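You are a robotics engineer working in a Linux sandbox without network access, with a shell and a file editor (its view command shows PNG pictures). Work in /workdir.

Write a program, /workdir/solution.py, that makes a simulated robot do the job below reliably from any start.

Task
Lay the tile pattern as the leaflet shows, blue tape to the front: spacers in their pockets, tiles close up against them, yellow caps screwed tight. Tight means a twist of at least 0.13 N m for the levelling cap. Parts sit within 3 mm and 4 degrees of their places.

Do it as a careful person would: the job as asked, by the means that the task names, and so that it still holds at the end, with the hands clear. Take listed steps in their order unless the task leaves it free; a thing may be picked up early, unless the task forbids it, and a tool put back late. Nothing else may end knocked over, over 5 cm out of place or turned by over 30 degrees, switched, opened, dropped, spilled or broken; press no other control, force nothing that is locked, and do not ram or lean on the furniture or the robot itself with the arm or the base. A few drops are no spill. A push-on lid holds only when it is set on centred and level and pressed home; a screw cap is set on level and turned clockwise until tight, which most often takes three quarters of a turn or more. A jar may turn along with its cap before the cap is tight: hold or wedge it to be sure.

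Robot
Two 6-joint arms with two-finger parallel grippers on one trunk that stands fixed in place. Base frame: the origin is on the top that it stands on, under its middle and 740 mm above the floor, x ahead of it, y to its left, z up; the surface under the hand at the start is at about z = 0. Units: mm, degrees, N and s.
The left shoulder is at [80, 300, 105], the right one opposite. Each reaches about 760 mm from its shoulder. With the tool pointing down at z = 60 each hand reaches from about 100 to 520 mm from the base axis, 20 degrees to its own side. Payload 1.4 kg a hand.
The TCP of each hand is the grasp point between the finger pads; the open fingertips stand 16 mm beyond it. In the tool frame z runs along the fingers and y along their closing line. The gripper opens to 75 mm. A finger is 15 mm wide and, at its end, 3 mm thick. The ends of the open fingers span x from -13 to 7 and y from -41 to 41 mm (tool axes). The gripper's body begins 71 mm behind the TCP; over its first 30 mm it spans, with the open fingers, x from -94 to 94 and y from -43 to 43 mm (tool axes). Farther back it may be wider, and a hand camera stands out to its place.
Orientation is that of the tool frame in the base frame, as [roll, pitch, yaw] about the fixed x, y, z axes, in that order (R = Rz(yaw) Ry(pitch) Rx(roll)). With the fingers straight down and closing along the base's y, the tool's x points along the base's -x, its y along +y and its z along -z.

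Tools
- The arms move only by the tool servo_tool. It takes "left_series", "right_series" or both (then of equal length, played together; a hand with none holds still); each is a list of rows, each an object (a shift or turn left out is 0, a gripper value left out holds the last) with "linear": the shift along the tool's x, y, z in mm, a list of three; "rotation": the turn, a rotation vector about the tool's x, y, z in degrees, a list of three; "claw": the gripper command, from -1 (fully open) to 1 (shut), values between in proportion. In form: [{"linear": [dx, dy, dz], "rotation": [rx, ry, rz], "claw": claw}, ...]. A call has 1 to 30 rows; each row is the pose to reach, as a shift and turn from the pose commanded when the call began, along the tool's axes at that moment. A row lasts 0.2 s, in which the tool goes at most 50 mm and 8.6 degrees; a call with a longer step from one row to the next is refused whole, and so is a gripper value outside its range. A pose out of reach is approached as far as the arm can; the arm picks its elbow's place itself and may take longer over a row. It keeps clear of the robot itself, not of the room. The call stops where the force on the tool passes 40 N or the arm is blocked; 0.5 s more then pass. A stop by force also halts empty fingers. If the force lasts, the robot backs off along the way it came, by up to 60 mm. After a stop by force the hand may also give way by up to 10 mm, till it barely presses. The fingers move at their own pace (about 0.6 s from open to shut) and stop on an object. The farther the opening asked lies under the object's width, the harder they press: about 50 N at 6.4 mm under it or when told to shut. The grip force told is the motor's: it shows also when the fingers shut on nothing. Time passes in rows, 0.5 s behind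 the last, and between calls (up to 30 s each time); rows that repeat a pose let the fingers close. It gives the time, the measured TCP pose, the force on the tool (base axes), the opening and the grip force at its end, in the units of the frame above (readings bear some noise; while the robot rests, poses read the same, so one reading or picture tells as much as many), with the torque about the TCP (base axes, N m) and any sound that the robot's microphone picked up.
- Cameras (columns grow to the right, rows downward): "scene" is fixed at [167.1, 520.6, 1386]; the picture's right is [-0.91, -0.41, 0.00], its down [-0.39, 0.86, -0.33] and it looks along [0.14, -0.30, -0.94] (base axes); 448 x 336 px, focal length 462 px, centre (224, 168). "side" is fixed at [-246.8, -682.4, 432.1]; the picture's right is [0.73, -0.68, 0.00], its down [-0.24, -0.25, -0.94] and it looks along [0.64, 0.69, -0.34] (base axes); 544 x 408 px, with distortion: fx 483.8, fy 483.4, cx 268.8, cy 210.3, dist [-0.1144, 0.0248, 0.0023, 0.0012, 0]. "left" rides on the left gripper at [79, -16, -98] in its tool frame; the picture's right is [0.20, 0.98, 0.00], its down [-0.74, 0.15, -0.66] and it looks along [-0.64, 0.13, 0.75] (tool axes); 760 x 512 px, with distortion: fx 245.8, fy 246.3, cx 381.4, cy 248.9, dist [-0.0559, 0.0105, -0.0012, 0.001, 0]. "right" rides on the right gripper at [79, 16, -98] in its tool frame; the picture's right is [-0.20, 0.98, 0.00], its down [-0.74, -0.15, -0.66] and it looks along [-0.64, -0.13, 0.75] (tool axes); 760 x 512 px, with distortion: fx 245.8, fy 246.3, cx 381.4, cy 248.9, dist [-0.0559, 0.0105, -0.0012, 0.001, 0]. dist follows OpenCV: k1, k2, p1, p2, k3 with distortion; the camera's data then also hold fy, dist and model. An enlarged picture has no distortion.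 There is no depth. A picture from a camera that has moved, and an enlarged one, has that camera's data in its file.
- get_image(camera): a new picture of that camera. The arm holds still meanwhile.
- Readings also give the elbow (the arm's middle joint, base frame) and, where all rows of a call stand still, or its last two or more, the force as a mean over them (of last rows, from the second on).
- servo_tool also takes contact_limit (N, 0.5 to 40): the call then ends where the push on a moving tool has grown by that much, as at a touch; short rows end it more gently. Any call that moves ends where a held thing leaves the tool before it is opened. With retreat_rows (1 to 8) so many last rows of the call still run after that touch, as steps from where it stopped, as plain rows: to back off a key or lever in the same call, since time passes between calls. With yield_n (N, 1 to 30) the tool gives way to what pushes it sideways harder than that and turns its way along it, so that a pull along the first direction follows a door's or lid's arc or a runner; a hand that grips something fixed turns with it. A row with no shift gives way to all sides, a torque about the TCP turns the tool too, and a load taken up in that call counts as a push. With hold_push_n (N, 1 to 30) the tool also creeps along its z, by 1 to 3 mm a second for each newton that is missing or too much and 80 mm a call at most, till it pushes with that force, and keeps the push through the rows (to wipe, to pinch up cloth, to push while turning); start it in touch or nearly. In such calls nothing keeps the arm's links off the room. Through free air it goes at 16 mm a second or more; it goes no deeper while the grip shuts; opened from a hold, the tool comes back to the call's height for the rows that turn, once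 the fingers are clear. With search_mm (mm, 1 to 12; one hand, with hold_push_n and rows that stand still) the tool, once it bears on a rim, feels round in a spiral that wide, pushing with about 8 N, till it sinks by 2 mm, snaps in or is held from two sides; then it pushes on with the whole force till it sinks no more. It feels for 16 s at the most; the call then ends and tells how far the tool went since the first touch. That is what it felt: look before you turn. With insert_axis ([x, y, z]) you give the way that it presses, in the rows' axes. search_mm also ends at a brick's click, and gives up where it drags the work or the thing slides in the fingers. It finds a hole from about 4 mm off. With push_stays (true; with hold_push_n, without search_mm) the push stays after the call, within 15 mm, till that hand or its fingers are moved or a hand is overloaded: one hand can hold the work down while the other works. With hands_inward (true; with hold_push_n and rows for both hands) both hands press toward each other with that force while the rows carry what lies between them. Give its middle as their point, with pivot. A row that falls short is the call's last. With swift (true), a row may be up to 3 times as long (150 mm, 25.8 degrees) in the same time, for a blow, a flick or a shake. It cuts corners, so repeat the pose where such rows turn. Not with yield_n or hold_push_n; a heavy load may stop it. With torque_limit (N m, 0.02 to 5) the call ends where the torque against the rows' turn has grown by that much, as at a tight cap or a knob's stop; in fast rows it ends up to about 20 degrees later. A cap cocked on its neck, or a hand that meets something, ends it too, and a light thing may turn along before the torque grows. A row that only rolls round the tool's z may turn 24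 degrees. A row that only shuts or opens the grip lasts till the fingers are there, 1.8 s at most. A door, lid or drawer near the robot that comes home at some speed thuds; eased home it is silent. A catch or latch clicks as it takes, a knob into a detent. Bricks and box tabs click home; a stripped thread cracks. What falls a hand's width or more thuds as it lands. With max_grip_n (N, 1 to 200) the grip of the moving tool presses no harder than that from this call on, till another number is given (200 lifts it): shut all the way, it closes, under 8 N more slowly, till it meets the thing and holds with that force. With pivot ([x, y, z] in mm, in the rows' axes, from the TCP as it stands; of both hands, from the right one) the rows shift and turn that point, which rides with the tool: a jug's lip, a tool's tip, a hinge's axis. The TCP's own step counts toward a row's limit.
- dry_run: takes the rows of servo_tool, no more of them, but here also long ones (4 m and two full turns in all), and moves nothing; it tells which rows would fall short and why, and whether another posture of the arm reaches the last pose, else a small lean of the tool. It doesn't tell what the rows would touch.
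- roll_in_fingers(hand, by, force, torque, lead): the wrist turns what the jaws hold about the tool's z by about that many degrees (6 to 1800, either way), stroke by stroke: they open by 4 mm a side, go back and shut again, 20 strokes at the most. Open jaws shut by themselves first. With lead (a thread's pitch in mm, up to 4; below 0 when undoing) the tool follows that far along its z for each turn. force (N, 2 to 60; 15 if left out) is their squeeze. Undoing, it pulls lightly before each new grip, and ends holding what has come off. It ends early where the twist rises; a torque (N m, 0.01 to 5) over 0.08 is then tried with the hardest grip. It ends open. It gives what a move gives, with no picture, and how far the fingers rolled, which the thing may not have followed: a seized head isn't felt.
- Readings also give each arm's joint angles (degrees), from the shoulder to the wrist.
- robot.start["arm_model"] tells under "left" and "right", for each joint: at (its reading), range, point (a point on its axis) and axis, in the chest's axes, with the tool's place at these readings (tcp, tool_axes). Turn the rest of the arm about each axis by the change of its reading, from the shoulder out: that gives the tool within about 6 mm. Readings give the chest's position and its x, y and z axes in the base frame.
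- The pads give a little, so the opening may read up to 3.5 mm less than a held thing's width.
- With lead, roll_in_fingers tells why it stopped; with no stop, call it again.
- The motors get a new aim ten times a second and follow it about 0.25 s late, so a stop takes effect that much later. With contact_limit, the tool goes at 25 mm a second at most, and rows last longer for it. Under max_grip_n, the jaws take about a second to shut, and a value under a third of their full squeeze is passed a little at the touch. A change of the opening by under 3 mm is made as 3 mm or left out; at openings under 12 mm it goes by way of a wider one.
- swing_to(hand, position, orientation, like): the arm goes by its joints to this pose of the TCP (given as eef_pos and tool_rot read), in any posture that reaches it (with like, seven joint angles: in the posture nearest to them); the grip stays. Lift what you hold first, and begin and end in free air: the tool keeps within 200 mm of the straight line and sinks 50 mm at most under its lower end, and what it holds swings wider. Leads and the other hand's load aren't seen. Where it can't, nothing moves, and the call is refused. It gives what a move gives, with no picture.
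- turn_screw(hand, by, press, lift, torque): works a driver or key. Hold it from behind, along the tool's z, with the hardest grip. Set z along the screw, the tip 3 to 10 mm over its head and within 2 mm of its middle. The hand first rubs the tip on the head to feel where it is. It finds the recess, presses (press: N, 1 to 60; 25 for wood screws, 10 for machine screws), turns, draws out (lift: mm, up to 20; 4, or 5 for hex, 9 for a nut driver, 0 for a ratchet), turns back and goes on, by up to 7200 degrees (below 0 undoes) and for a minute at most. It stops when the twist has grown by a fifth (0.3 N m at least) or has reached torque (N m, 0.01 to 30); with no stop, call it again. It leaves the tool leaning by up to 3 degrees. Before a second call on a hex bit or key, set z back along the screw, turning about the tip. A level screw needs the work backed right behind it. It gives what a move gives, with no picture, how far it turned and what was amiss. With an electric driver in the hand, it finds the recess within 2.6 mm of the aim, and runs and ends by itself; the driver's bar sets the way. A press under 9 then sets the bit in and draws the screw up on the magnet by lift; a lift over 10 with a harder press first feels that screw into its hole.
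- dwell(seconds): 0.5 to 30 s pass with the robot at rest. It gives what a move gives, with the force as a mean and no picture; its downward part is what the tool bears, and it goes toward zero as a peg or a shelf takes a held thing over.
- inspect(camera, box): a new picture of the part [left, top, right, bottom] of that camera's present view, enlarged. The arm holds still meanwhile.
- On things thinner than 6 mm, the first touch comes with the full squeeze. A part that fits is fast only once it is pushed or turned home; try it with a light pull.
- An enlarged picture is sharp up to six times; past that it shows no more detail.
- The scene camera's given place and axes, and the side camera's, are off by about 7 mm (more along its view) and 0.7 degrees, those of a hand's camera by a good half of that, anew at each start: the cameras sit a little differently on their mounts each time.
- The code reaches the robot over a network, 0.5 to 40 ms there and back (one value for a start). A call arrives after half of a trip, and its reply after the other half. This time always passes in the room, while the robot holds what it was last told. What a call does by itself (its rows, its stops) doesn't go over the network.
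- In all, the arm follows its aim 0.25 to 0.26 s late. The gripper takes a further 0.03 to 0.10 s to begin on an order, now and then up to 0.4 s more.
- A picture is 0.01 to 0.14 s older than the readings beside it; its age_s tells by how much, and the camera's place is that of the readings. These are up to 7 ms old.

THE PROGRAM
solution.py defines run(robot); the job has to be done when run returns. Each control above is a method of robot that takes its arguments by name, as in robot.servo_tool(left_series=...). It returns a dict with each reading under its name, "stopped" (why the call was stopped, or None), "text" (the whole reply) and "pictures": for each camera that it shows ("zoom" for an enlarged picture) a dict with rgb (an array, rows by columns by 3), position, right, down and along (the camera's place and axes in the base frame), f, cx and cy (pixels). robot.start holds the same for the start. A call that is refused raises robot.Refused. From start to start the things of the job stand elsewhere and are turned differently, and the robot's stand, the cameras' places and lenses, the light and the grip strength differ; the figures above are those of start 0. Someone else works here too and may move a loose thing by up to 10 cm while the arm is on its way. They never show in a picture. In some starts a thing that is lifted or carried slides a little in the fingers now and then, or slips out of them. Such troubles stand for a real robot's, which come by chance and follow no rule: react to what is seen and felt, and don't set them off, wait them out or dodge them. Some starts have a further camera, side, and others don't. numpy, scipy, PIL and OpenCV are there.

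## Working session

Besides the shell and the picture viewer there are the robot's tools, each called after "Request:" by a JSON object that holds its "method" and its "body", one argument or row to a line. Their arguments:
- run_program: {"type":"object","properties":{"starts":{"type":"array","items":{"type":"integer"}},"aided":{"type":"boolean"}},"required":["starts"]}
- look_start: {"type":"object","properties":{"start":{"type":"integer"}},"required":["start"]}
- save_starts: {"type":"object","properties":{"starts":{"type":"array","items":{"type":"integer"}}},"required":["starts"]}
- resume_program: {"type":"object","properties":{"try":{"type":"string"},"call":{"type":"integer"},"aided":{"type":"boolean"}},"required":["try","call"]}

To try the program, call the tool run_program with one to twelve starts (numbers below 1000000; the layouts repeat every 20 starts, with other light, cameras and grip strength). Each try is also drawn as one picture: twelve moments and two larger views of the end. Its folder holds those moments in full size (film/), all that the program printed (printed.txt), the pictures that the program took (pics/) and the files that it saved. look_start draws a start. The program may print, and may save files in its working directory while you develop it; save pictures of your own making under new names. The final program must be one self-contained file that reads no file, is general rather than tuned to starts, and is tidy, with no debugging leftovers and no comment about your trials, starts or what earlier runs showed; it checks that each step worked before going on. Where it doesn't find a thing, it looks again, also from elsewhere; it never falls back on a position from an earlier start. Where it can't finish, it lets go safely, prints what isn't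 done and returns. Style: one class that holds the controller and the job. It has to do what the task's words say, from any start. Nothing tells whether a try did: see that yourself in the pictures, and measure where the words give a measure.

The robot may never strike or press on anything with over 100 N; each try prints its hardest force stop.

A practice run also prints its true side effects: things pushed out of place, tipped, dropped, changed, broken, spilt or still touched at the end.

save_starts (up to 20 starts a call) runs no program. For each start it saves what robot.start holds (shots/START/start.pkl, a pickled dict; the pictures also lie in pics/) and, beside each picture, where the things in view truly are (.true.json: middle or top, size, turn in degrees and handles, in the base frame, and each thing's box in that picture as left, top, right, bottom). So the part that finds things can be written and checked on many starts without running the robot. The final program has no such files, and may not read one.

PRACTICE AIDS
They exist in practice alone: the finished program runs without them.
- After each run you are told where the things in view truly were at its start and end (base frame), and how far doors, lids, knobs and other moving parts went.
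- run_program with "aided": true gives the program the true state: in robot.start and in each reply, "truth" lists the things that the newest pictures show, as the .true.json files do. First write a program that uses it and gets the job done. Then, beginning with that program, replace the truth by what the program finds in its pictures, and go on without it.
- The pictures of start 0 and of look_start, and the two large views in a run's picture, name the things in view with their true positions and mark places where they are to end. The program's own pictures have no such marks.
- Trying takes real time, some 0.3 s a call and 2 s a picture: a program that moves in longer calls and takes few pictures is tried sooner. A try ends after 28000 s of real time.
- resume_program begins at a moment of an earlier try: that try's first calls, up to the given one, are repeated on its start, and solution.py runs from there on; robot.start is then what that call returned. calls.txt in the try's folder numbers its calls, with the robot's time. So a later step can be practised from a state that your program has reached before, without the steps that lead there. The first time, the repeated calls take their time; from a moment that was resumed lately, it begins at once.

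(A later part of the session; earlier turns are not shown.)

```bash
cd /workdir; cat src/c_*.py
```

```text
# Fitting shapes to pictures

def camera_pose(picture):
    pose = np.eye(4)
    pose[:3, :3] = Rotation.from_matrix(np.c_[picture["right"], picture["down"], picture["along"]]).as_matrix()
    pose[:3, 3] = picture["position"]
    return pose


def make_view(picture, pose, solids=()):
    """A picture with the pose of its camera and the solids (in the camera's frame) that block part of it."""
    image = cv2.GaussianBlur(np.asarray(picture["rgb"], np.float32), (0, 0), 0.6)
    return Record(image=image, pose=pose, solids=list(solids), maps={}, size=np.array(image.shape[1::-1]),
                  focal=np.array([picture["f"], picture.get("fy", picture["f"])], float),
                  centre=np.array([picture["cx"], picture["cy"]], float), dist=picture.get("dist"))


def project(view, points):
    """Pixels of points that are given in the camera's frame."""
    depth = np.maximum(points[..., 2], 1e-3)
    x, y = points[..., 0] / depth, points[..., 1] / depth
    if view.dist is not None:
        k1, k2, p1, p2 = (float(k) for k in view.dist[:4])
        r2 = np.minimum(x * x + y * y, 6)
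        gain = 1 + k1 * r2 + k2 * r2 * r2
        x, y = x * gain + 2 * p1 * x * y + p2 * (r2 + 2 * x * x), y * gain + p1 * (r2 + 2 * y * y) + 2 * p2 * x * y
    return np.stack([x, y], -1) * view.focal.astype(points.dtype) + view.centre.astype(points.dtype)


def in_sight(view, points, blockers=()):
    """Which of these points the picture shows."""
    local = apply(inv(view.pose), points)
    pixels = project(view, local)
    seen = (local[:, 2] > 20) & (norm(local[:, :2], axis=1) < 2.3 * local[:, 2])
    seen &= (pixels > 3).all(1) & (pixels < view.size - 3).all(1)
    seen[seen] = ~hidden(np.zeros(3), local[seen], view.solids) & ~hidden(view.pose[:3, 3], points[seen], blockers)
    return seen


def outline(view, pieces, pose, spacing=4, blockers=()):
    """Visible points on the edges of a body made of (shape, pose in the body) pieces."""
    to_camera = inv(view.pose) @ pose
    eye = inv(to_camera)[:3, 3]
    edges, solids = [], []
    for body, place in pieces:
        own = np.r_[body.edges, flank_edges(body, apply(inv(place), eye))]
        edges.append(np.c_[apply(place, own[:, :3]), apply(place, own[:, 3:6]), own[:, 6:]])
        solids += posed(body.solids, place)
    edges = np.concatenate(edges)
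    starts, steps = edges[:, :3], edges[:, 3:6] - edges[:, :3]
    lengths = norm(project(view, apply(to_camera, starts + steps)) - project(view, apply(to_camera, starts)), axis=1)
    counts = np.clip(np.round(lengths / spacing), 1, 60).astype(int)
    index = np.repeat(np.arange(len(edges)), counts)
    along = (np.arange(len(index)) - np.repeat(np.cumsum(counts) - counts, counts) + 0.5) / counts[index]
    points = starts[index] + along[:, None] * steps[index]
    seen = in_sight(view, apply(pose, points), blockers)
    seen[seen] = ~hidden(eye, points[seen], solids)
    index = index[seen]
    weights = edges[index, 6] * np.minimum(lengths[index] / spacing, 1)
    return Record(points=points[seen], ways=steps[index] / norm(steps[index], axis=1)[:, None], weights=weights,
                  signs=edges[index, 7], index=index)


def edge_map(view, blur):
    """Strength and direction of the picture's edges, as vectors of twice their angle."""
    if not view.maps:
        smooth = cv2.GaussianBlur(view.image, (0, 0), 0.7)
        gx, gy = cv2.Sobel(smooth, -1, 1, 0) / 8, cv2.Sobel(smooth, -1, 0, 1) / 8
        xx, yy, xy = (gx * gx).sum(2), (gy * gy).sum(2), (gx * gy).sum(2)
        view.maps[0] = np.dstack([xx - yy, 2 * xy]) / (xx + yy + 40)[..., None]
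    if blur not in view.maps:
        view.maps[blur] = cv2.GaussianBlur(view.maps[0], (0, 0), blur)
    return view.maps[blur]


def agreement(view, marks, poses, blur):
    """How well an outline lies along the picture's edges at each of these poses."""
    field = edge_map(view, round(max(blur, 0.5), 1))
    points, ahead = marks.points.astype(np.float32), (marks.points + 0.5 * marks.ways).astype(np.float32)
    scores = []
    for first in range(0, len(poses), 2000):
        local = (inv(view.pose) @ poses[first:first + 2000]).astype(np.float32)
        turn, shift = local[:, :3, :3].transpose(0, 2, 1), local[:, None, :3, 3]
        pixels = project(view, points @ turn + shift)
        way = project(view, ahead @ turn + shift) - pixels
        dx, dy = way[..., 0], way[..., 1]
        found = cv2.remap(field, pixels - 0.5, None, cv2.INTER_LINEAR)
        match = ((dy * dy - dx * dx) * found[..., 0] - 2 * dx * dy * found[..., 1]) / (dx * dx + dy * dy + 1e-9)
        scores.append(match @ marks.weights / marks.weights.sum())
    return np.concatenate(scores)


def crossings(view, pixels, ways, reach, signs):
    """Offsets and strengths of the picture's edges on short lines across the outline."""
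    across = np.c_[ways[:, 1], -ways[:, 0]]
    step, ticks = np.maximum(reach / 16, 0.4), np.arange(-20, 21)
    spots = pixels[:, None, None] + (step[:, None] * ticks)[:, :, None, None] * across[:, None, None]
    spots = (spots + np.array([-1.3, 0, 1.3])[:, None] * ways[:, None, None] - 0.5).astype(np.float32)
    colours = cv2.remap(view.image, spots.reshape(len(pixels), -1, 2), None, cv2.INTER_LINEAR, borderMode=cv2.BORDER_REPLICATE)
    colours = colours.reshape(len(pixels), len(ticks), 3, 3).mean(2)
    slope = gaussian_filter1d(colours, 1.2, axis=1, order=1, mode="nearest") / np.minimum(step, 1)[:, None, None]
    steep = norm(slope, axis=2) * (signs[:, None] * slope.sum(2) >= 0)
    before, here, after = steep[:, :-2], steep[:, 1:-1], steep[:, 2:]
    peak = (here > before) & (here >= after)
    fraction = np.where(peak, 0.5 * (before - after) / np.minimum(before - 2 * here + after, -1e-6), 0)
    return (ticks[1:-1] + fraction) * step[:, None], np.where(peak, here * here / (here * here + 36), 0)


def refine(views, pieces, guess, spread, reaches, offset=np.zeros(6), blockers=(), spacing=4):
    """Moves a body from guess (known within spread) onto the edges that lie within each reach in turn."""
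    prior = np.diag(1 / np.square(np.array(spread, float)))
    for reach in reaches:
        pose, nudged = guess @ twist(offset), guess @ twist(offset + 0.01 * np.eye(6))
        columns = []
        for view in views:
            marks, to_camera = outline(view, pieces, pose, spacing, blockers), inv(view.pose)
            if len(marks.points) < 6:
                continue
            local = apply(to_camera @ pose, marks.points)
            pixels = project(view, local)
            ways = project(view, apply(to_camera @ pose, marks.points + 0.1 * marks.ways)) - pixels
            ways /= norm(ways, axis=1)[:, None] + 1e-12
            moves = np.stack([project(view, apply(to_camera @ other, marks.points)) - pixels for other in nudged], -1)
            slopes = (moves[:, 0] * ways[:, 1:] - moves[:, 1] * ways[:, :1]) / 0.01
            window = np.maximum(reach * view.focal[0] / local[:, 2], 2.0)
            columns.append((slopes, window, marks.weights, *crossings(view, pixels, ways, window, marks.signs)))
        if not columns:
            return None
        slopes, window, weights, places, strengths = (np.concatenate(column) for column in zip(*columns))
        change, rows = np.zeros(6), np.arange(len(slopes))
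        for shrink in (0.6, 0.45, 0.33, 0.25):
            width = np.maximum(window * shrink, 0.6)
            votes = strengths * np.exp(-0.5 * ((places - (slopes @ change)[:, None]) / width[:, None]) ** 2)
            best = votes.argmax(1)
            support = votes[rows, best] * weights
            trust = support / (2 * width) ** 2
            information = slopes.T @ (slopes * trust[:, None]) + prior
            change = np.linalg.solve(information, slopes.T @ (trust * places[rows, best]) - prior @ offset)
        offset = offset + change
    quality, seen = support.sum() / weights.sum(), weights.sum()
    return Record(pose=guess @ twist(offset), offset=offset, quality=quality, seen=seen, doubt=np.sqrt(np.diag(inv(information))),
                  merit=quality * seen ** 0.3 * np.exp(-0.02 * np.square(offset / spread).sum()))


def locate(views, pieces, guess, offsets, grain, spread, blockers=(), tries=4, finest=0.5):
    """The best fit that begins at one of these offsets from guess, which lie about grain apart."""
    view = views[0]
    scale = view.focal[0] / norm(guess[:3, 3] - view.pose[:3, 3])
    marks = outline(view, pieces, guess, max(6, 2 * scale), blockers)
    if len(marks.points) < 10:
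        return None
    poses = guess @ twist(offsets)
    reaches = np.geomspace(max(1.5 * grain, finest), finest, 4)
    starts, tried = [np.zeros(6)], []
    for i in np.argsort(-agreement(view, marks, poses, 0.5 * grain * scale))[:400]:
        points = apply(poses[i], marks.points)
        if len(tried) < tries and all(norm(points - other, axis=1).max() > 2.5 * grain for other in tried):
            tried.append(points)
            starts.append(offsets[i])
    fits = [fit for fit in (refine(views, pieces, guess, spread, reaches, start, blockers) for start in starts) if fit]
    return max(fits, key=lambda fit: fit.merit, default=None)


def alone(kind):
    return [(SHAPES[kind], np.eye(4))]


def colours_at(view, points):
    pixels = project(view, apply(inv(view.pose), points)).astype(np.float32) - 0.5
    return cv2.remap(view.image, pixels.reshape(-1, pixels.shape[-2], 2), None, cv2.INTER_LINEAR).reshape(points.shape)


def board_by_its_tape(view, level):
    """Fits the board to each blue strip that lies at about this height."""
    xs, ys = np.arange(50, 750, 2.0), np.arange(-500, 500, 2.0)
    plan = colours_at(view, grid(xs, ys, [level]).reshape(len(xs), len(ys), 3))
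    blueness = (plan[..., 2] - plan[..., 0]) / (plan.sum(2) + 60)
    count, labels, stats, _ = cv2.connectedComponentsWithStats((blueness > 0.12).astype(np.uint8))
    strips = sorted(range(1, count), key=lambda i: abs(np.log(4 * stats[i, cv2.CC_STAT_AREA] / 1200)))
    best = None
    for strip in strips[:4]:
        rows, columns = np.nonzero(labels == strip)
        points = np.c_[xs[rows], ys[columns]]
        middle = points.mean(0)
        along = bearing(np.linalg.svd(points - middle, full_matrices=False)[2][0])
        for yaw in (along, along + 180):
            guess = frame(*middle, level, yaw) @ frame(y=107)
            offsets = grid(span(30, 5), span(15, 5), [0], [0], [0], span(9, 1.5))
            fit = locate([view], alone("board"), guess, offsets, 5, [30, 30, 5, 0.5, 0.5, 10], tries=2, finest=3)
            if fit and (best is None or fit.merit > best.merit):
                best = fit
    return best


def polish(views, pieces, fit, guess, spread, blockers=()):
    """Tries the neighbouring fits too, since edges that run close together are easily taken for one another."""
    offset, merit = fit.offset, 0
    for change in np.r_[np.zeros((1, 6)), np.eye(6)[:5], -np.eye(6)[:5]] * np.minimum(1.5, 1.5 * np.array(spread)):
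        other = refine(views, pieces, guess, spread, (0.9, 0.6, 0.4), offset + change, blockers, 8)
        if other and other.merit > 1.08 * merit:
            offset, merit = other.offset, other.merit
    return refine(views, pieces, guess, spread, (0.5, 0.4), offset, blockers) or fit


def standing_out(view, poses, gap):
    """How much tiles at these poses differ from their ground, on the side where they differ least."""
    rims = []
    for grow in (-gap, gap):
        long_sides, short_sides = grid([-1, 1], np.linspace(-38, 38, 6)), grid([-1, 1], np.linspace(-14, 14, 6))
        rims.append(np.c_[np.r_[long_sides[:, ::-1] * [1, 25 + grow], short_sides * [50 + grow, 1]], np.full(24, 8)])
    points = np.concatenate(rims) @ poses[:, :3, :3].transpose(0, 2, 1) + poses[:, None, :3, 3]
    seen = in_sight(view, points.reshape(-1, 3)).reshape(-1, 2, 4, 6).all(1)
    inner, outer = colours_at(view, points).reshape(-1, 2, 4, 6, 3).swapaxes(0, 1)
    contrast = np.where(seen, norm(inner - outer, axis=3) / (norm(inner + outer, axis=3) + 60), np.inf)
    return np.where(seen.sum(2) > 2, np.sort(contrast)[..., 1], 0).min(1)


def unevenness(view, pose):
    """How much the colour changes along a tile's face."""
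    face = apply(pose, grid(span(42, 3), span(18, 6), [9]))
    seen, colours = in_sight(view, face).reshape(-1, 7), colours_at(view, face).reshape(-1, 7, 3)
    steps = norm(colours[2:] - colours[:-2], axis=2) / (norm(colours[2:] + colours[:-2], axis=2) + 60)
    return np.percentile(np.r_[steps[seen[2:] & seen[:-2]], 0], 90)


def glaze_hues(view, pose):
    """How much redder than green a tile looks at its greenest and at its reddest."""
    face = apply(pose, grid(span(42, 7), span(18, 6), [9]))
    face = face[in_sight(view, face)]
    colours = colours_at(view, face) if len(face) > 20 else np.zeros((1, 3))
    return np.percentile((colours[:, 0] - colours[:, 1]) / (colours.sum(1) + 30), [15, 85])


def peaks(points, scores, apart, count):
    """The indices of the best points that lie apart from each other."""
    chosen, scores = [], scores.copy()
    while len(chosen) < count and len(scores) and scores.max() > 0:
        chosen.append(scores.argmax())
        scores[norm(points - points[chosen[-1]], axis=1) < apart] = 0
    return chosen


def likely_places(view, level):
    """Kinds and rough poses of what may be parts that stand at about this height."""
    xs = span(270, 3)
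    points = grid(xs, xs, [level + 12]) + [*view.pose[:2, 3], 0]
    seen = in_sight(view, points) & (norm(points - view.pose[:3, 3], axis=1) < 340)
    if seen.sum() < 100:
        return []
    plan = colours_at(view, points.reshape(len(xs), len(xs), 3))
    red, green, blue = plan.transpose(2, 0, 1)
    yellow = cv2.blur(((green - 2.2 * blue > 0.08 * red) & (green > 0.55 * red)).astype(np.float32), (11, 11)) - 0.3
    pale = cv2.blur(blue - 0.5 * red, (6, 6))
    around = np.sort([np.roll(pale, step, (0, 1)) for step in circle(10, 0, 8)[:, :2].round().astype(int)], axis=0)[-3]
    white = (pale - around) / (cv2.blur(green, (15, 15)) + 20) - 0.06
    places = [("cap", frame(*points[i, :2], level)) for i in peaks(points, yellow.ravel() * seen, 30, 8)]
    places += [("spacer", frame(*points[i, :2], level)) for i in peaks(points, white.ravel() * seen, 25, 10)]

    face = np.array(loop(rectangle(49.5, 24.5, 8)))
    steps, shares = face[:, 3:6] - face[:, :3], (np.arange(8)[:, None, None] + 0.5) / 8
    marks = Record(points=(face[:, :3] + shares * steps).reshape(-1, 3), weights=np.ones(32),
                   ways=np.tile(steps / norm(steps, axis=1)[:, None], (8, 1)))
    middles = points[seen & (np.indices(red.shape) % 2 == 0).all(0).ravel()] - [0, 0, 12 - RACK_HEIGHT]
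    poses = twist(np.c_[np.repeat(middles, 24, 0), np.tile(grid([0], [0], np.arange(0, 180, 7.5)), (len(middles), 1))])
    scores = agreement(view, marks, poses, 3.5)
    best = np.argsort(-scores)[:3000]
    scores = scores[best] * np.minimum(standing_out(view, poses[best], 8) / 0.08, 1)
    return places + [("tile", pose) for pose in poses[best[peaks(poses[best, :2, 3], scores - 0.05, 25, 10)]]]


def parts_in(view, level):
    """What a picture shows of parts, the clearest first; the doubtful ones are marked."""
    found = []
    for kind, guess in likely_places(view, level):
        turns = {"tile": span(6, 3), "spacer": span(44, 8), "cap": [0]}[kind]
        offsets = grid(span(12, 2), span(12, 2), span(8, 8), [0], [0], turns)
        fit = locate([view], alone(kind), guess, offsets, 2, [12, 12, 8, 1.5, 1.5, 0.01 if kind == "cap" else 45], tries=2, finest=1)
        if fit and fit.quality > 0.45 and fit.seen > 15:
            sure = fit.quality > 0.5 and in_sight(view, apply(fit.pose, SHAPES[kind].cloud)).mean() > 0.8
            if sure and kind == "tile":
                rough = unevenness(view, fit.pose)
                sure = rough < 0.125 and standing_out(view, fit.pose[None], 4)[0] > 0.03 + 0.1 * rough
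            found.append(Record(kind=kind, pose=fit.pose, sure=sure, clarity=fit.quality * fit.seen ** 0.3,
                                hues=glaze_hues(view, fit.pose), slot=None, in_hand=None))
    return sorted(found, key=lambda part: (not part.sure, -part.clarity))


def sort_of(part):
    if part.kind != "tile":
        return part.kind
    return "green" if part.hues[0] < -0.035 else "red" if part.hues[1] > 0.06 else "cream"


def same_spot(first, second):
    return first.kind == second.kind and norm(first.pose[:2, 3] - second.pose[:2, 3]) < (46 if first.kind == "tile" else 20)
```

```bash
cd /workdir; cat src/d_*.py src/e_*.py
```

```text
# Kinematics. An arm's model holds its joints' offsets, gains and sag, and the offsets of its foot and its hand.

def make_arm(start, hand):
    given, chest = start["arm_model"][hand], np.array(start["chest position"], float)
    axes = np.array(given["axis"], float)[JOINTS]
    tool = np.eye(4)
    tool[:3, :3] = Rotation.from_matrix(np.array(given["tool_axes"]).T).as_matrix()
    tool[:3, 3] = given["tcp"] + chest
    arm = Record(name=hand, axes=axes / norm(axes, axis=1)[:, None], points=np.array(given["point"])[JOINTS] + chest,
                 zero=np.array(given["at"])[JOINTS], limits=np.array(given["range"])[JOINTS], tool=tool,
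                 model=np.zeros(len(MODEL_SPREAD)), sightings=[], held=None, sag=np.zeros(6), drive=np.zeros(6),
                 play=np.zeros(6), fingers_found=False, command=tool_reading(start, hand))
    arm.foot = arm.points[0]
    arm.motors = arm.goal = motor_angles(arm, start)
    arm.camera = inv(arm.command) @ camera_pose(start["pictures"][hand])
    arm.lens = make_view(start["pictures"][hand], np.eye(4))
    return arm


def tool_reading(reply, hand):
    pose = np.eye(4)
    pose[:3, :3] = Rotation.from_euler("xyz", reply[hand + "_tool_rot"], degrees=True).as_matrix()
    pose[:3, 3] = reply[hand + "_eef_pos"]
    return pose


def motor_angles(arm, reply):
    """The joint angles, made finer by the reading of the tool's pose."""
    angles = np.array(reply[arm.name + "_joint angles"], float)[JOINTS]
    finer = solve(arm, tool_reading(reply, arm.name)[None], angles, chain)[0][0]
    return np.clip(finer, angles - 0.05, angles + 0.05)


def chain(arm, angles):
    """Tool poses as the motors tell them for rows of joint angles, and their Jacobians."""
    count = len(angles)
    turns = Rotation.from_rotvec(((angles - arm.zero)[..., None] * arm.axes).reshape(-1, 3), degrees=True)
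    steps = np.tile(np.eye(4), (count, 6, 1, 1))
    steps[..., :3, :3] = turns.as_matrix().reshape(count, 6, 3, 3)
    steps[..., :3, 3] = arm.points - np.einsum("njab,jb->nja", steps[..., :3, :3], arm.points)
    for joint in range(1, 6):
        steps[:, joint] = steps[:, joint - 1] @ steps[:, joint]
    poses = steps[:, 5] @ arm.tool
    axes = np.einsum("njab,jb->nja", steps[..., :3, :3], arm.axes)
    points = np.einsum("njab,jb->nja", steps[..., :3, :3], arm.points) + steps[..., :3, 3]
    speeds = np.radians(np.cross(axes, poses[:, None, :3, 3] - points))
    return poses, np.concatenate([speeds, axes], 2).transpose(0, 2, 1)


def true_chain(arm, angles, model=None):
    """The same for the hand as it truly stands."""
    model = arm.model if model is None else model
    bent = angles + model[:6] + model[6:12] * np.radians(angles - MID_POSTURE)
    bent[:, 1:4] += model[12:15] * chain(arm, angles)[1][:, 2, 1:4] / 5
    poses, jacobians = chain(arm, bent)
    foot = frame(*arm.foot)
    return foot @ twist(model[15:21]) @ inv(foot) @ poses @ twist(model[21:27]), jacobians


def solve(arm, targets, near=None, forward=true_chain):
    """Joint angles for these tool poses, and how many degrees they keep from the joints' limits."""
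    if near is None:
        toward = bearing(targets[:, :3, 3] - 44 * targets[:, :3, 0] - 150 * targets[:, :3, 2] - arm.foot)
        heading = bearing(targets[:, :3, 1]) - 90
        near = np.tile(MID_POSTURE, (len(targets), 1)).astype(float)
        near[:, 0] = toward * arm.axes[0, 2]
        near[:, 5] = wrap(heading - toward) * np.sign(arm.axes[5, 2])
    angles = np.array(np.broadcast_to(near, (len(targets), 6)))
    for _ in range(12):
        poses, jacobians = forward(arm, angles)
        turn = Rotation.from_matrix(targets[:, :3, :3] @ poses[:, :3, :3].transpose(0, 2, 1)).as_rotvec(degrees=True)
        error = np.c_[targets[:, :3, 3] - poses[:, :3, 3], turn]
        if np.abs(error).max() < 0.01:
            break
        back = jacobians.transpose(0, 2, 1)
        step = np.linalg.solve(back @ jacobians + 1e-3 * np.eye(6), back @ error[..., None])[..., 0]
        angles += step * np.minimum(1, 25 / (np.abs(step).max(1, keepdims=True) + 1e-9))
    room = np.minimum(angles - arm.limits[:, 0], arm.limits[:, 1] - angles).min(1)
    return angles, np.where(np.abs(error).max(1) < 0.2, room, -90)


def solve_leaning(arm, targets, near=None):
    """As solve, but a pose too far for the elbow is drawn in, and one too high for the wrist leans out about the tips."""
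    targets = targets.copy()
    for _ in range(16):
        angles, room = solve(arm, targets, near)
        inward = arm.foot[:2] - targets[:, :2, 3]
        far = ((angles[:, 2] < 16) | (room == -90)) & (norm(inward, axis=1) > 380)
        if far.any():
            targets[far, :2, 3] += 0.012 * inward[far]
            continue
        excess = angles[:, 3] - (arm.limits[3, 1] - 1.5)
        if excess.max() < 0.3:
            break
        toward = np.radians(angles[:, 0] * arm.axes[0, 2])
        axes = np.c_[np.sin(toward), -np.cos(toward), 0 * toward] * np.clip(0.55 * excess, 0, 15)[:, None]
        tips = targets[:, :3, 3] + FINGERTIP * targets[:, :3, 2]
        targets[:, :3, :3] = Rotation.from_rotvec(axes, degrees=True).as_matrix() @ targets[:, :3, :3]
        targets[:, :3, 3] = tips - FINGERTIP * targets[:, :3, 2]
        near = angles
    return angles, room


def clearance(arm, angles):
    """How far the gripper and its camera keep from the arm's own shoulder."""
    tools = chain(arm, angles)[0]
    cameras = (tools @ arm.camera)[:, :3, 3]
    for_camera = norm(cameras[:, :2] - arm.foot[:2], axis=1) - np.clip(163 - 0.6 * cameras[:, 2], 40, 95)
    for_gripper = norm(tools[:, :2, 3] - arm.foot[:2], axis=1) - np.minimum(142, 92 + 0.75 * np.abs(angles[:, 5]))
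    return np.minimum(for_camera, for_gripper)


def strain(arm, hands):
    """How near these poses are to the arm's limits: 0 well within them, infinite beyond."""
    angles, room = solve(arm, hands)
    spare, bend = clearance(arm, angles), angles[:, 2] - 25
    cost = 2 * np.maximum(8 - room, 0) + np.maximum(15 - spare, 0) + np.maximum(15 - bend, 0)
    return np.where((room > 1.5) & (spare > 0) & (bend > 0), cost, np.inf)


def is_calibrated(arm):
    return arm.fingers_found and len(arm.sightings) >= 4


def calibrate(arms, board):
    """Fits the arms' models and the level board's pose to the board as the hands saw it; gives that pose."""
    arms = [arm for arm in arms if arm.sightings]
    count = len(MODEL_SPREAD)

    def misfits(values):
        back, parts = inv(frame(*values[:4])), []
        for arm, model in zip(arms, values[4:].reshape(-1, count)):
            hands = true_chain(arm, np.array([s.angles for s in arm.sightings]), model)[0]
            errors = untwist(back @ hands @ arm.camera @ np.array([s.board for s in arm.sightings]))
            errors = errors / np.array([s.doubt for s in arm.sightings])
            parts.append(errors / (1 + np.square(errors).sum(1, keepdims=True) / 30) ** 0.25)
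        anchor = (values[:4] - begin[:4]) / [30, 30, 30, 5]
        return np.r_[np.concatenate(parts).ravel(), (values[4:].reshape(-1, count) / MODEL_SPREAD).ravel(), anchor]

    begin = np.r_[board[:3, 3], yaw_of(board), np.concatenate([arm.model for arm in arms])]
    values = least_squares(misfits, begin, x_scale="jac", max_nfev=25).x
    for arm, model in zip(arms, values[4:].reshape(-1, count)):
        arm.model = model
    return frame(*values[:4])


def leaflet_steps():
    """The leaflet's steps as lists of slots. A slot's part is set down at its place from the height of rise, and ends at home."""
    def slot(kind, sort, home, rise, outward=0, upward=0):
        return Record(kind=kind, sort=sort, home=home, place=frame(0, outward, upward) @ home, rise=rise, part=None, done=False)

    steps = [[slot("spacer", "spacer", frame(u, v, -POCKET_DEPTH), 7) for u, v in POCKETS]]
    for row, colours in PATTERN.items():
        v = ROW_AT[row]
        steps.append([slot("tile", colour, frame(u, v), 13 if v else 39, 5 * np.sign(v)) for u, colour in zip(COLUMN_AT, colours)])
    return steps + [[slot("cap", "cap", frame(u, v, HEIGHT["tile"]), 21, upward=CAP_SEAT) for u, v in POCKETS]]


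class TileSetter:
    """Drives the two arms and does the job. A step that fails its check raises RuntimeError and is tried again."""

    def __init__(self, robot):
        self.robot = robot
        self.reply = robot.start
        self.arms = {hand: make_arm(robot.start, hand) for hand in HANDS}
        self.active = None
        self.level = 2 * BOARD_THICKNESS
        self.board = None
        self.parts = []
        self.hints = []
        self.stock_known = False
        self.failed_routes = []
        self.steps = leaflet_steps()

    # Moving

    def hand(self, arm):
        """Where the hand truly is."""
        return true_chain(arm, (arm.motors - arm.play)[None])[0][0]

    def opening(self, arm):
        return self.reply[arm.name + "_gripper_width"]

    def take_reading(self, arm, reply):
        self.reply = reply
        arm.motors = motor_angles(arm, reply)

    def resume(self, arm):
        """After a stop, the servo holds the pose that it has reached."""
        arm.command, arm.goal = tool_reading(self.reply, arm.name), arm.motors - arm.play

    def send(self, arm, commands, opening=None, **options):
        """Has the servo follow these commanded poses."""
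        poses, last, pace = [], arm.command, 3 if options.get("swift") else 1
        for command in commands:
            step = untwist(inv(last) @ command)
            poses += list(between(last, command, int(max(norm(step[:3]) / 46, norm(step[3:]) / 8) / pace) + 1))
            last = command
        for first in range(0, len(poses), 30):
            batch = np.array(poses[first:first + 30])
            rows = [{"linear": step[:3].tolist(), "rotation": step[3:].tolist()} for step in untwist(inv(arm.command) @ batch)]
            if opening is not None:
                rows[0]["claw"] = float(np.clip(1 - 2 * opening / FULL_OPENING, -1, 1))
            self.take_reading(arm, self.robot.servo_tool(**{arm.name + "_series": rows}, **options))
            arm.command = batch[-1]
            short = "out of reach" in self.reply["text"] and norm(untwist(inv(arm.command) @ tool_reading(self.reply, arm.name))) > 6
            if self.reply["stopped"] or short:
                self.resume(arm)
                raise RuntimeError(self.reply["stopped"] or "the arm fell short")

    def follow(self, arm, path, **options):
        """Takes the joints through these angles, commanding ahead of them by their sag, friction and backlash."""
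        commands = []
        for angles in path:
            moves = np.abs(angles - arm.goal) > 0.03
            arm.drive = np.where(moves, np.sign(angles - arm.goal), arm.drive)
            arm.goal = np.where(moves, angles, arm.goal)
            commands.append(arm.goal + arm.sag + arm.drive * (FRICTION + BACKLASH))
        arm.play = arm.drive * BACKLASH
        self.send(arm, chain(arm, np.clip(commands, arm.limits[:, 0] + 0.1, arm.limits[:, 1] - 0.1))[0], **options)

    def trim(self, arm, gain=1.0):
        """Learns from where the joints came to rest in free air."""
        lag = arm.goal + arm.play - arm.motors
        if np.abs(lag).max() < 2.5:
            arm.sag = np.clip(arm.sag + gain * lag, -2, 2)
        else:
            arm.command = chain(arm, (arm.motors + arm.sag + arm.drive * FRICTION)[None])[0][0]
            arm.goal = arm.motors - arm.play

    def joints_for(self, arm, poses, near=None, slack=1):
        angles, room = solve_leaning(arm, np.array(poses), near)
        if room.min() < -slack:
            raise RuntimeError("a pose is out of reach")
        return np.clip(angles, arm.limits[:, 0] + 0.4, arm.limits[:, 1] - 0.4)

    def move(self, arm, *targets, step=10, **options):
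        """Straight moves from pose to pose."""
        poses = [true_chain(arm, arm.goal[None])[0][0]]
        for target in targets:
            change = untwist(inv(poses[-1]) @ target)
            poses += list(between(poses[-1], target, int(max(norm(change[:3]) / step, norm(change[3:]) / 6)) + 1))
        self.follow(arm, self.joints_for(arm, poses[1:], arm.goal, 4), **options)

    def miss(self, arm, target):
        """The fingertips' shift and turn from where they would be at the target."""
        return untwist(frame(z=-FINGERTIP) @ inv(target) @ self.hand(arm) @ frame(z=FINGERTIP))

    def aim(self, arm, target, within, **options):
        """Comes down on the target till the fingertips are that near; the joints take the same way each time."""
        if strain(arm, target[None])[0] == np.inf and solve(arm, target[None], arm.goal)[1][0] < 0.3:
            raise RuntimeError("a pose is out of reach")
        height = max(self.hand(arm)[2, 3] - target[2, 3], 6)
        for _ in range(4):
            path = self.joints_for(arm, [frame(z=z) @ target for z in np.r_[np.arange(height, 7, -12), 6, 6, 6, 3, 0]], arm.goal, 12)
            path[:-3] += SWERVE
            self.follow(arm, path, **options)
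            miss = self.miss(arm, target)
            if norm(miss[:3]) < within and norm(miss[3:]) < 0.7 * within:
                return
            if norm(miss[:3]) > 12:
                raise RuntimeError("the hand is held up")
            self.trim(arm, 0.5)
            height = 6

    def travel(self, arm, target, **options):
        """Up, across above everything, and down to the target."""
        if self.active not in (None, arm):
            self.park(self.active)
        self.active = arm
        here = self.hand(arm)
        hanging = max(FINGERTIP, norm(arm.held.in_hand[:3, 3])) + 8 if arm.held else FINGERTIP
        level = self.level + HEIGHT["spacer"] + 14 + hanging
        tops = np.array([frame(z=max(level - pose[2, 3], 0)) @ pose for pose in (here, target)])
        rise = self.joints_for(arm, between(here, tops[0], int((tops[0, 2, 3] - here[2, 3]) / 14) + 1), arm.motors, 20)
        fall = self.joints_for(arm, [tops[1], *between(tops[1], target, int((tops[1, 2, 3] - target[2, 3]) / 14) + 1)], None, 12)
        change = fall[0] - rise[-1]
        count = int(max(norm(tops[1, :3, 3] - tops[0, :3, 3]) / 34, np.abs(change).max() / 7)) + 2
        share = np.linspace(0, 1, count + 1)[1:-1]
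        share -= 0.07 * np.sin(2 * np.pi * share)
        swing = rise[-1] + share[:, None] * change
        poses = true_chain(arm, swing)[0]
        outward = poses[:, :2, 3] - arm.foot[:2]
        radii = norm(outward, axis=1)
        bulge = (1 - np.cos(np.radians(change[0] / 2))) * 4 * share * (1 - share) * radii
        poses[:, :2, 3] += np.maximum(-bulge, 10 - clearance(arm, swing))[:, None] * outward / radii[:, None]
        poses[:, 2, 3] = tops[0, 2, 3] + share * (tops[1, 2, 3] - tops[0, 2, 3])
        across, room = solve_leaning(arm, poses, swing)
        self.follow(arm, np.r_[rise, np.where(room[:, None] > -1, across, swing), fall], **options)
        self.trim(arm, 0.4)

    def park(self, arm):
        """Takes the arm out of the other one's way."""
        self.active = arm
        self.travel(arm, frame(*arm.foot[:2], 150, 25 * SIDE[arm.name]) @ frame(x=250) @ DOWN)
        self.active = None

    def set_fingers(self, arm, opening, **options):
        self.send(arm, [arm.command], opening, **options)
```

```bash
cd /workdir; cat src/f_*.py src/g_*.py
```

```text
    # Looking

    def look(self, arm, points=None):
        """A picture from the hand: the whole of it, or the part that shows these points, enlarged."""
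        camera = self.hand(arm) @ arm.camera
        if points is None:
            picture = self.robot.get_image(camera=arm.name)["pictures"][arm.name]
        else:
            pixels, size = project(arm.lens, apply(inv(camera), points)), arm.lens.size
            extent = size * np.clip((np.ptp(pixels, axis=0) / size).max(), 1 / 5, 0.9)
            corner = np.clip((pixels.min(0) + pixels.max(0) - extent) / 2, 0, size - extent)
            box = np.r_[corner, corner + extent].round().tolist()
            picture = self.robot.inspect(camera=arm.name, box=box)["pictures"]["zoom"]
        return make_view(picture, camera, posed(gripper_solids(self.opening(arm)), inv(arm.camera)))

    def look_closely(self, arm, kind, *poses, margin=8):
        cloud = SHAPES[kind].cloud
        box = grid(*zip(cloud.min(0) - [margin, margin, 0], cloud.max(0) + [margin, margin, 0]))
        return self.look(arm, np.concatenate([apply(pose, box) for pose in poses]))

    def outlook(self, arm, spot, turn=0):
        """A pose from which the camera sees this spot clear of the fingers, or None."""
        point, choices = np.r_[spot, self.level], grid(span(100, 20), np.arange(0, 26, 5))
        toward = bearing(point - arm.foot)
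        poses = twist(np.outer(toward + choices[:, 0], np.eye(6)[5])) @ twist(np.outer(-choices[:, 1], np.eye(6)[4])) @ DOWN
        poses[:, :3, 3] = point - poses[:, :3, :3] @ (arm.camera[:3, 3] + 230 * np.array([-0.33, 0, 0.944]))
        cost = strain(arm, poses) + choices[:, 1] + 0.12 * np.abs(choices[:, 0] - turn)
        cost[poses[:, 2, 3] < self.level + 70] = np.inf
        return poses[cost.argmin()] if cost.min() < np.inf else None

    # Calibrating

    def find_board(self):
        """Finds the board in the scene camera's picture, or else with the hands' cameras."""
        def views():
            picture = self.robot.get_image(camera="scene")["pictures"]["scene"]
            yield make_view(picture, camera_pose(picture))
            for spot, arm in itertools.product(grid([300, 400], [0, 120, -120]), self.arms.values()):
                pose = self.outlook(arm, spot)
                if pose is not None:
                    self.travel(arm, pose)
                    yield self.look(arm)

        for view in views():
            fit = board_by_its_tape(view, self.level)
            if fit and fit.quality > 0.35:
                self.board = levelled(fit.pose)
                return
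        raise RuntimeError("the board is not to be seen")

    def find_fingers(self, arm):
        """Learns how the camera sits on the hand from a picture of the open fingers."""
        hand = self.hand(arm)
        view = self.look(arm, apply(hand, grid([-12, 16], [-52, 52], [0, 24])))
        view.solids = []
        offsets = grid(span(12, 1.2), span(11, 1.2), span(14, 1.2), [0], [0], [0])
        fingers = [(finger_shape(self.opening(arm)), np.eye(4))]
        fit = locate([view], fingers, hand, offsets, 1.2, [8, 8, 8, 0.03, 0.03, 0.03], finest=0.4)
        if fit and fit.quality > 0.42:
            arm.camera, arm.fingers_found = inv(twist(fit.offset)) @ arm.camera, True

    def calibrate_arm(self, arm):
        """Looks at the board from various postures and fits the arm's model to what it saw."""
        for number, (turn, lean, roll, height, back) in enumerate(POSTURES):
            toward = bearing(self.board[:3, 3] - arm.foot)
            above = frame(*self.board[:3, 3] + [0, 0, height], toward)
            poses = np.array([above @ frame(x=-nearer, yaw=-turn * SIDE[arm.name]) @ twist([-back, 0, 0, roll, -lean - more, 0]) @ DOWN
                              for more in (0, 8, 16) for nearer in range(0, 220, 10)])
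            usable = strain(arm, poses) < np.inf
            if not usable.any():
                continue
            self.travel(arm, poses[usable.argmax()], opening=FULL_OPENING)
            if number > 1 and not arm.fingers_found:
                self.find_fingers(arm)
            view = self.look(arm)
            if len(arm.sightings) < 3:
                offsets = grid(span(60, 7), span(60, 7), span(12, 12), span(4, 4), span(4, 4), span(9, 3))
                fit = locate([view], alone("board"), self.board, offsets, 7, [40, 40, 20, 5, 5, 6], tries=6, finest=1.5)
            else:
                offsets = grid(span(18, 4), span(18, 4), span(8, 8), span(2, 2), span(2, 2), span(3, 1.5))
                fit = locate([view], alone("board"), self.board, offsets, 4, [15, 15, 10, 2, 2, 3], finest=1.5)
            if fit and fit.quality > 0.4:
                doubt = np.hypot(fit.doubt, [0.4, 0.4, 0.4, 0.08, 0.08, 0.08])
                arm.sightings.append(Record(angles=arm.motors - arm.play, board=inv(view.pose) @ fit.pose, doubt=doubt))
                self.board = calibrate(self.arms.values(), self.board)
                self.level = self.board[2, 3]
        if not is_calibrated(arm):
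            raise RuntimeError(f"the {arm.name} arm can't be calibrated")

    # Finding the parts

    def survey(self, arm, spot, turn=0):
        """Notes the parts that can be seen about this spot."""
        pose = self.outlook(arm, spot, turn)
        if pose is None:
            return
        self.travel(arm, pose, opening=FULL_OPENING)
        noted = []
        for found in parts_in(self.look(arm), self.level - BOARD_THICKNESS):
            known = next((part for part in self.parts if same_spot(part, found)), None)
            if known is None and not found.sure:
                self.hints.append(found)
            elif known is None:
                self.parts.append(found)
                noted.append(found)
            elif found.sure and not known.slot and not any(known is part for part in noted):
                known.hues = np.array([min(known.hues[0], found.hues[0]), max(known.hues[1], found.hues[1])])
                if found.clarity > 0.9 * known.clarity:
                    known.pose, known.clarity = found.pose, found.clarity
                noted.append(known)

    def missing(self):
        sorts = [sort_of(part) for part in self.parts]
        return [sort for sort, count in STOCK.items() if sorts.count(sort) < count]

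    def forget(self, *parts):
        """These parts are not where they were; the search for them begins there."""
        for part in parts:
            self.parts = [other for other in self.parts if other is not part]
            part.clarity = 100
            self.hints.append(part)
        self.stock_known = False

    def search(self, turn):
        """Looks from one side till no part is missing: where there are hints of one, then everywhere."""
        kinds = {sort if sort in GRIP else "tile" for sort in self.missing()}
        hints = [hint for hint in self.hints if hint.kind in kinds and not any(same_spot(hint, part) for part in self.parts)]
        spots = np.array([hint.pose[:2, 3] for hint in hints]).reshape(-1, 2)
        first = list(spots[peaks(spots, np.array([hint.clarity for hint in hints]), 60, 4)])
        pale = [part.pose[:2, 3] for part in self.parts if sort_of(part) == "cream" and "tile" in kinds]
        first += pale * (len(pale) > STOCK["cream"])
        kin = [part.pose[:2, 3] for part in self.parts if part.kind in kinds and not self.on_board(part)]
        middle = first[0] if first else np.mean(kin, 0) if kin else self.board[:2, 3]
        for spot in first + sorted(grid([240, 370, 500], self.board[1, 3] + span(420, 140)), key=lambda spot: norm(spot - middle)):
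            if self.missing():
                self.survey(self.arms["left" if spot[1] > 0 else "right"], spot, turn)

    def take_stock(self, step):
        """Searches once for whatever is missing, and again from other sides for what this step needs."""
        for turn in (0, 70, -70):
            needed = {slot.sort for slot in step if not slot.part} - {sort_of(part) for part in self.parts if not part.slot}
            if needed or not self.stock_known:
                self.search(turn)
                self.stock_known = True
        if not self.missing():
            self.hints = []

    # Seeing things close by

    def on_board(self, part):
        return part.in_hand is None and (np.abs(inv(self.board) @ part.pose[:, 3])[:2] < [168, 115]).all()

    def blockers(self, *ignored):
        """The solids of all parts but these."""
        others = [part for part in self.parts if not any(part is one for one in ignored)]
        return [planes for part in others for planes in posed(SHAPES[part.kind].solids, part.pose)]

    def sight_board(self, views, ignored=None):
        """Finds the board anew, with what lies on it, as seen from where the hand is now."""
        riders = [part for part in self.parts if self.on_board(part)]
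        shown = [part for part in riders if part is not ignored]
        pieces = alone("board") + [(SHAPES[part.kind], inv(self.board) @ part.pose) for part in shown]
        best = Record(quality=0.25, pose=None)
        for reach, grain in ((6, 2), (24, 3), (110, 6)):
            if best.quality < (0.5 if reach < 100 else 0.38):
                offsets = grid(span(reach, grain), span(reach, grain), span(3, 3), [0], [0], span(reach / 5, grain / 2))
                spread = [reach, reach, 4, 1, 1, reach / 4]
                fit = locate(views, pieces, self.board, offsets, grain, spread, self.blockers(*shown), tries=2, finest=0.7)
                best = fit if fit and fit.quality > best.quality + 0.04 else best
        if best.pose is None:
            raise RuntimeError("the board is not where it was")
        for part in riders:
            part.pose = best.pose @ inv(self.board) @ part.pose
        self.board = best.pose

    def sight_part(self, views, part, reach, tilt=1.0, level=None):
        """Finds a part that lies within reach of where it is thought to be, or flat at this level over the board."""
        kind, grain = part.kind, max(1.5, reach / 7)
        guess, lift = (part.pose, 4) if level is None else (self.board @ levelled(inv(self.board) @ part.pose, level), 0.3)
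        turn = {"tile": 0.7 * reach, "spacer": 1.5 * reach, "cap": 0.01}[kind]
        tilts = span(2 * tilt, 5)
        offsets = grid(span(reach, grain), span(reach, grain), span(lift * reach / 8, 2 * grain), tilts, tilts, span(turn, 2 * grain))
        spread = np.array([reach, reach, lift, tilt, tilt, turn])
        blockers = self.blockers(part) + posed(SHAPES["board"].solids, self.board) * (level is not None)
        fit = locate(views, alone(kind), guess, offsets, grain, spread, blockers, tries=3)
        if not fit or fit.quality < (0.4 if norm(fit.offset[:2]) < 8 else 0.55):
            return False
        part.pose = polish(views, alone(kind), fit, guess, spread, blockers).pose
        return True

    def sight_held(self, arm, views):
        """Finds how the held part sits in the fingers."""
        part, hand = arm.held, self.hand(arm)
        pinch = frame(z=GRIP[part.kind].tips + 4, yaw=bearing(inv(part.in_hand)[:3, 1]) - 90)
        spin = {"tile": 1, "spacer": 10, "cap": 0.01}[part.kind]
        pieces, guess, spread = [(SHAPES[part.kind], inv(pinch))], hand @ part.in_hand @ pinch, np.array([5, 2, 5, 1.5, 8, spin])
        offsets = grid(span(9, 1.5), span(3, 1.5), np.arange(-9, 4, 1.5), [0], span(15, 3.75), span(spin, 5))
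        blockers = self.blockers(part) + posed(SHAPES["board"].solids, self.board)
        fit = locate(views, pieces, guess, offsets, 1.5, spread, blockers)
        if not fit or fit.quality < 0.3:
            raise RuntimeError(f"the {part.kind} is not seen in the fingers")
        part.pose = polish(views, pieces, fit, guess, spread, blockers).pose @ inv(pinch)
        part.in_hand = inv(hand) @ part.pose

    # Planning

    def efforts(self, arm, part, pose, rise, opening, *ignored):
        """What each grip on a part at this pose costs the arm, by heading and lean; infinite where it can't be had."""
        grips = grips_on(part.kind)
        hands = pose @ grips.reshape(-1, 4, 4)
        if norm(pose[:2, 3] - arm.foot[:2]) > 640:
            return np.full(grips.shape[:2], np.inf)
        cost = np.maximum(strain(arm, hands), strain(arm, frame(z=rise + 6) @ hands))
        others = [other for other in self.parts if not any(other is one for one in (part, *ignored))]
        rails = SHAPES["board"].cloud[SHAPES["board"].cloud[:, 2] > 5]
        points = np.concatenate([apply(self.board, rails)] + [apply(other.pose, SHAPES[other.kind].cloud) for other in others])
        points = points[norm(points[:, :2] - pose[:2, 3], axis=1) < 140]
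        cost += np.where(in_the_way(hands, opening, points, 1), np.inf, 10.0 * in_the_way(hands, opening, points, 7))
        return cost.reshape(grips.shape[:2]) + 0.5 * LEANS

    def route(self, part, start, place, rise):
        """The cheapest way for one arm to carry a part from a pose to a place on the board."""
        grip, best = GRIP[part.kind], Record(cost=np.inf)
        for opening, arm in itertools.product((grip.wide, grip.loose), self.arms.values()):
            taking = self.efforts(arm, part, start, 0, opening) + 2 * (arm is not self.active) + 30 * (opening < grip.wide)
            for tried in self.failed_routes:
                if tried.arm is arm and tried.kind == part.kind:
                    taking += 4
                    taking[tried.heading] += 8
            if taking.min() >= best.cost:
                continue
            setting = self.efforts(arm, part, self.board @ place, rise, grip.loose, *self.spacers_under(part, place))
            costs = np.array([taking + np.roll(setting, -turn * len(setting) // grip.alike, 0) for turn in range(grip.alike)])
            turn, heading, lean = np.unravel_index(costs.argmin(), costs.shape)
            if costs.min() < best.cost:
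                best = Record(cost=costs.min(), arm=arm, kind=part.kind, heading=heading, grip=grips_on(part.kind)[heading, lean],
                              opening=opening, rise=rise, place=place @ frame(yaw=turn * 360 / grip.alike))
        return best

    def spacers_under(self, part, place):
        middle = (self.board @ place)[:2, 3]
        return [other for other in self.parts if part.kind == "cap" and other.kind == "spacer" and norm(other.pose[:2, 3] - middle) < 5]

    def resting_places(self, part):
        """Free places on the board, or for a cap on a tile, where a part may wait; those between the arms come first."""
        others = [other for other in self.parts if other is not part and self.on_board(other)]
        if part.kind == "cap":
            places = [levelled(inv(self.board) @ other.pose, HEIGHT["tile"]) for other in others if other.kind == "tile" and other.slot]
            others = [other for other in others if other.kind != "tile"]
        elif part.kind == "spacer":
            places = [frame(u, v) for u, v in grid(span(110, 55), span(80, 80)) if abs(u) != 55 or v]
        else:
            places = [frame(u, v, 0, yaw) for u, v, yaw in grid(span(90, 45), [-80, 80], span(20, 20))]
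            places += [frame(u, v, 0, yaw) for u, v, yaw in grid([-108, 108], [-55, 0, 55], [60, 90, 120])]
        points = np.concatenate([np.full((1, 3), 1000.0)] + [apply(inv(self.board) @ other.pose, SHAPES[other.kind].cloud) for other in others])
        size = SHAPES[part.kind].cloud.max(0)[:2]
        places = [place for place in places if (np.abs(apply(inv(place), points))[:, :2] > size + 6).any(1).all()
                  and (np.abs(apply(place, rectangle(*size, 0)))[:, :2] < [152, 125]).all()]
        return sorted(places, key=lambda place: max(norm((self.board @ place)[:2, 3] - arm.foot[:2]) for arm in self.arms.values()))

    def relay(self, part, slot):
        """The first half of the cheapest way to a slot by a resting place."""
        best, total, count = None, np.inf, 0
        for place in self.resting_places(part):
            first = self.route(part, part.pose, place, 13)
            cost = first.cost + (self.route(part, self.board @ place, slot.place, slot.rise).cost if first.cost < np.inf else 0)
            if cost < total:
                best, total = first, cost
            count += cost < np.inf
            if count == 8:
                break
        return best

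    def next_move(self, step):
        """Shares the loose parts out among the open slots; gives a part, its slot in this step and the way to go."""
        slots = [slot for slots in self.steps for slot in slots if slot.part is None and slot.kind == step[0].kind]
        parts = [part for part in self.parts if part.kind == step[0].kind and not part.slot]
        routes = [[self.route(part, part.pose, slot.place, slot.rise) if sort_of(part) == slot.sort else None for part in parts]
                  for slot in slots]
        costs = np.array([[min(route.cost, 100) if route else 1e4 for route in row] for row in routes]).reshape(len(slots), len(parts))
        costs -= 200 * np.outer([any(slot is one for one in step) for slot in slots], [self.on_board(part) for part in parts])
        shares = set(zip(*linear_sum_assignment(costs)))
        moves = [((i, j) not in shares, route.cost < np.inf, not self.on_board(parts[j]), slots[i].place[0, 3] == 0, route.cost, i, j)
                 for i, row in enumerate(routes) for j, route in enumerate(row) if route and any(slots[i] is slot for slot in step)]
        for *_, cost, i, j in sorted(moves):
            route = routes[i][j] if cost < np.inf else self.relay(parts[j], slots[i])
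            if route:
                return parts[j], slots[i] if cost < np.inf else None, route
        self.forget(*parts)
        raise RuntimeError(f"no {step[0].kind} can be brought to its place")

    def stroke_for(self, slot):
        """The arm that turns a slot's cap best, its grip at the start of a stroke and how far the stroke goes."""
        best = Record(cost=np.inf)
        for arm in self.arms.values():
            costs = self.efforts(arm, slot.part, self.board @ slot.home, 30, GRIP["cap"].loose, *self.spacers_under(slot.part, slot.home))
            for count in range(4, 15):
                worst = np.max([np.roll(costs, back, 0) for back in range(count)], 0) - 6 * count + 8 * (arm is not self.active)
                if worst.min() < best.cost:
                    grip = grips_on("cap")[np.unravel_index(worst.argmin(), worst.shape)]
                    best = Record(cost=worst.min(), arm=arm, grip=frame(z=2) @ grip, sweep=15 * (count - 1))
        if best.cost == np.inf:
            raise RuntimeError("the cap can't be turned")
        return best
```

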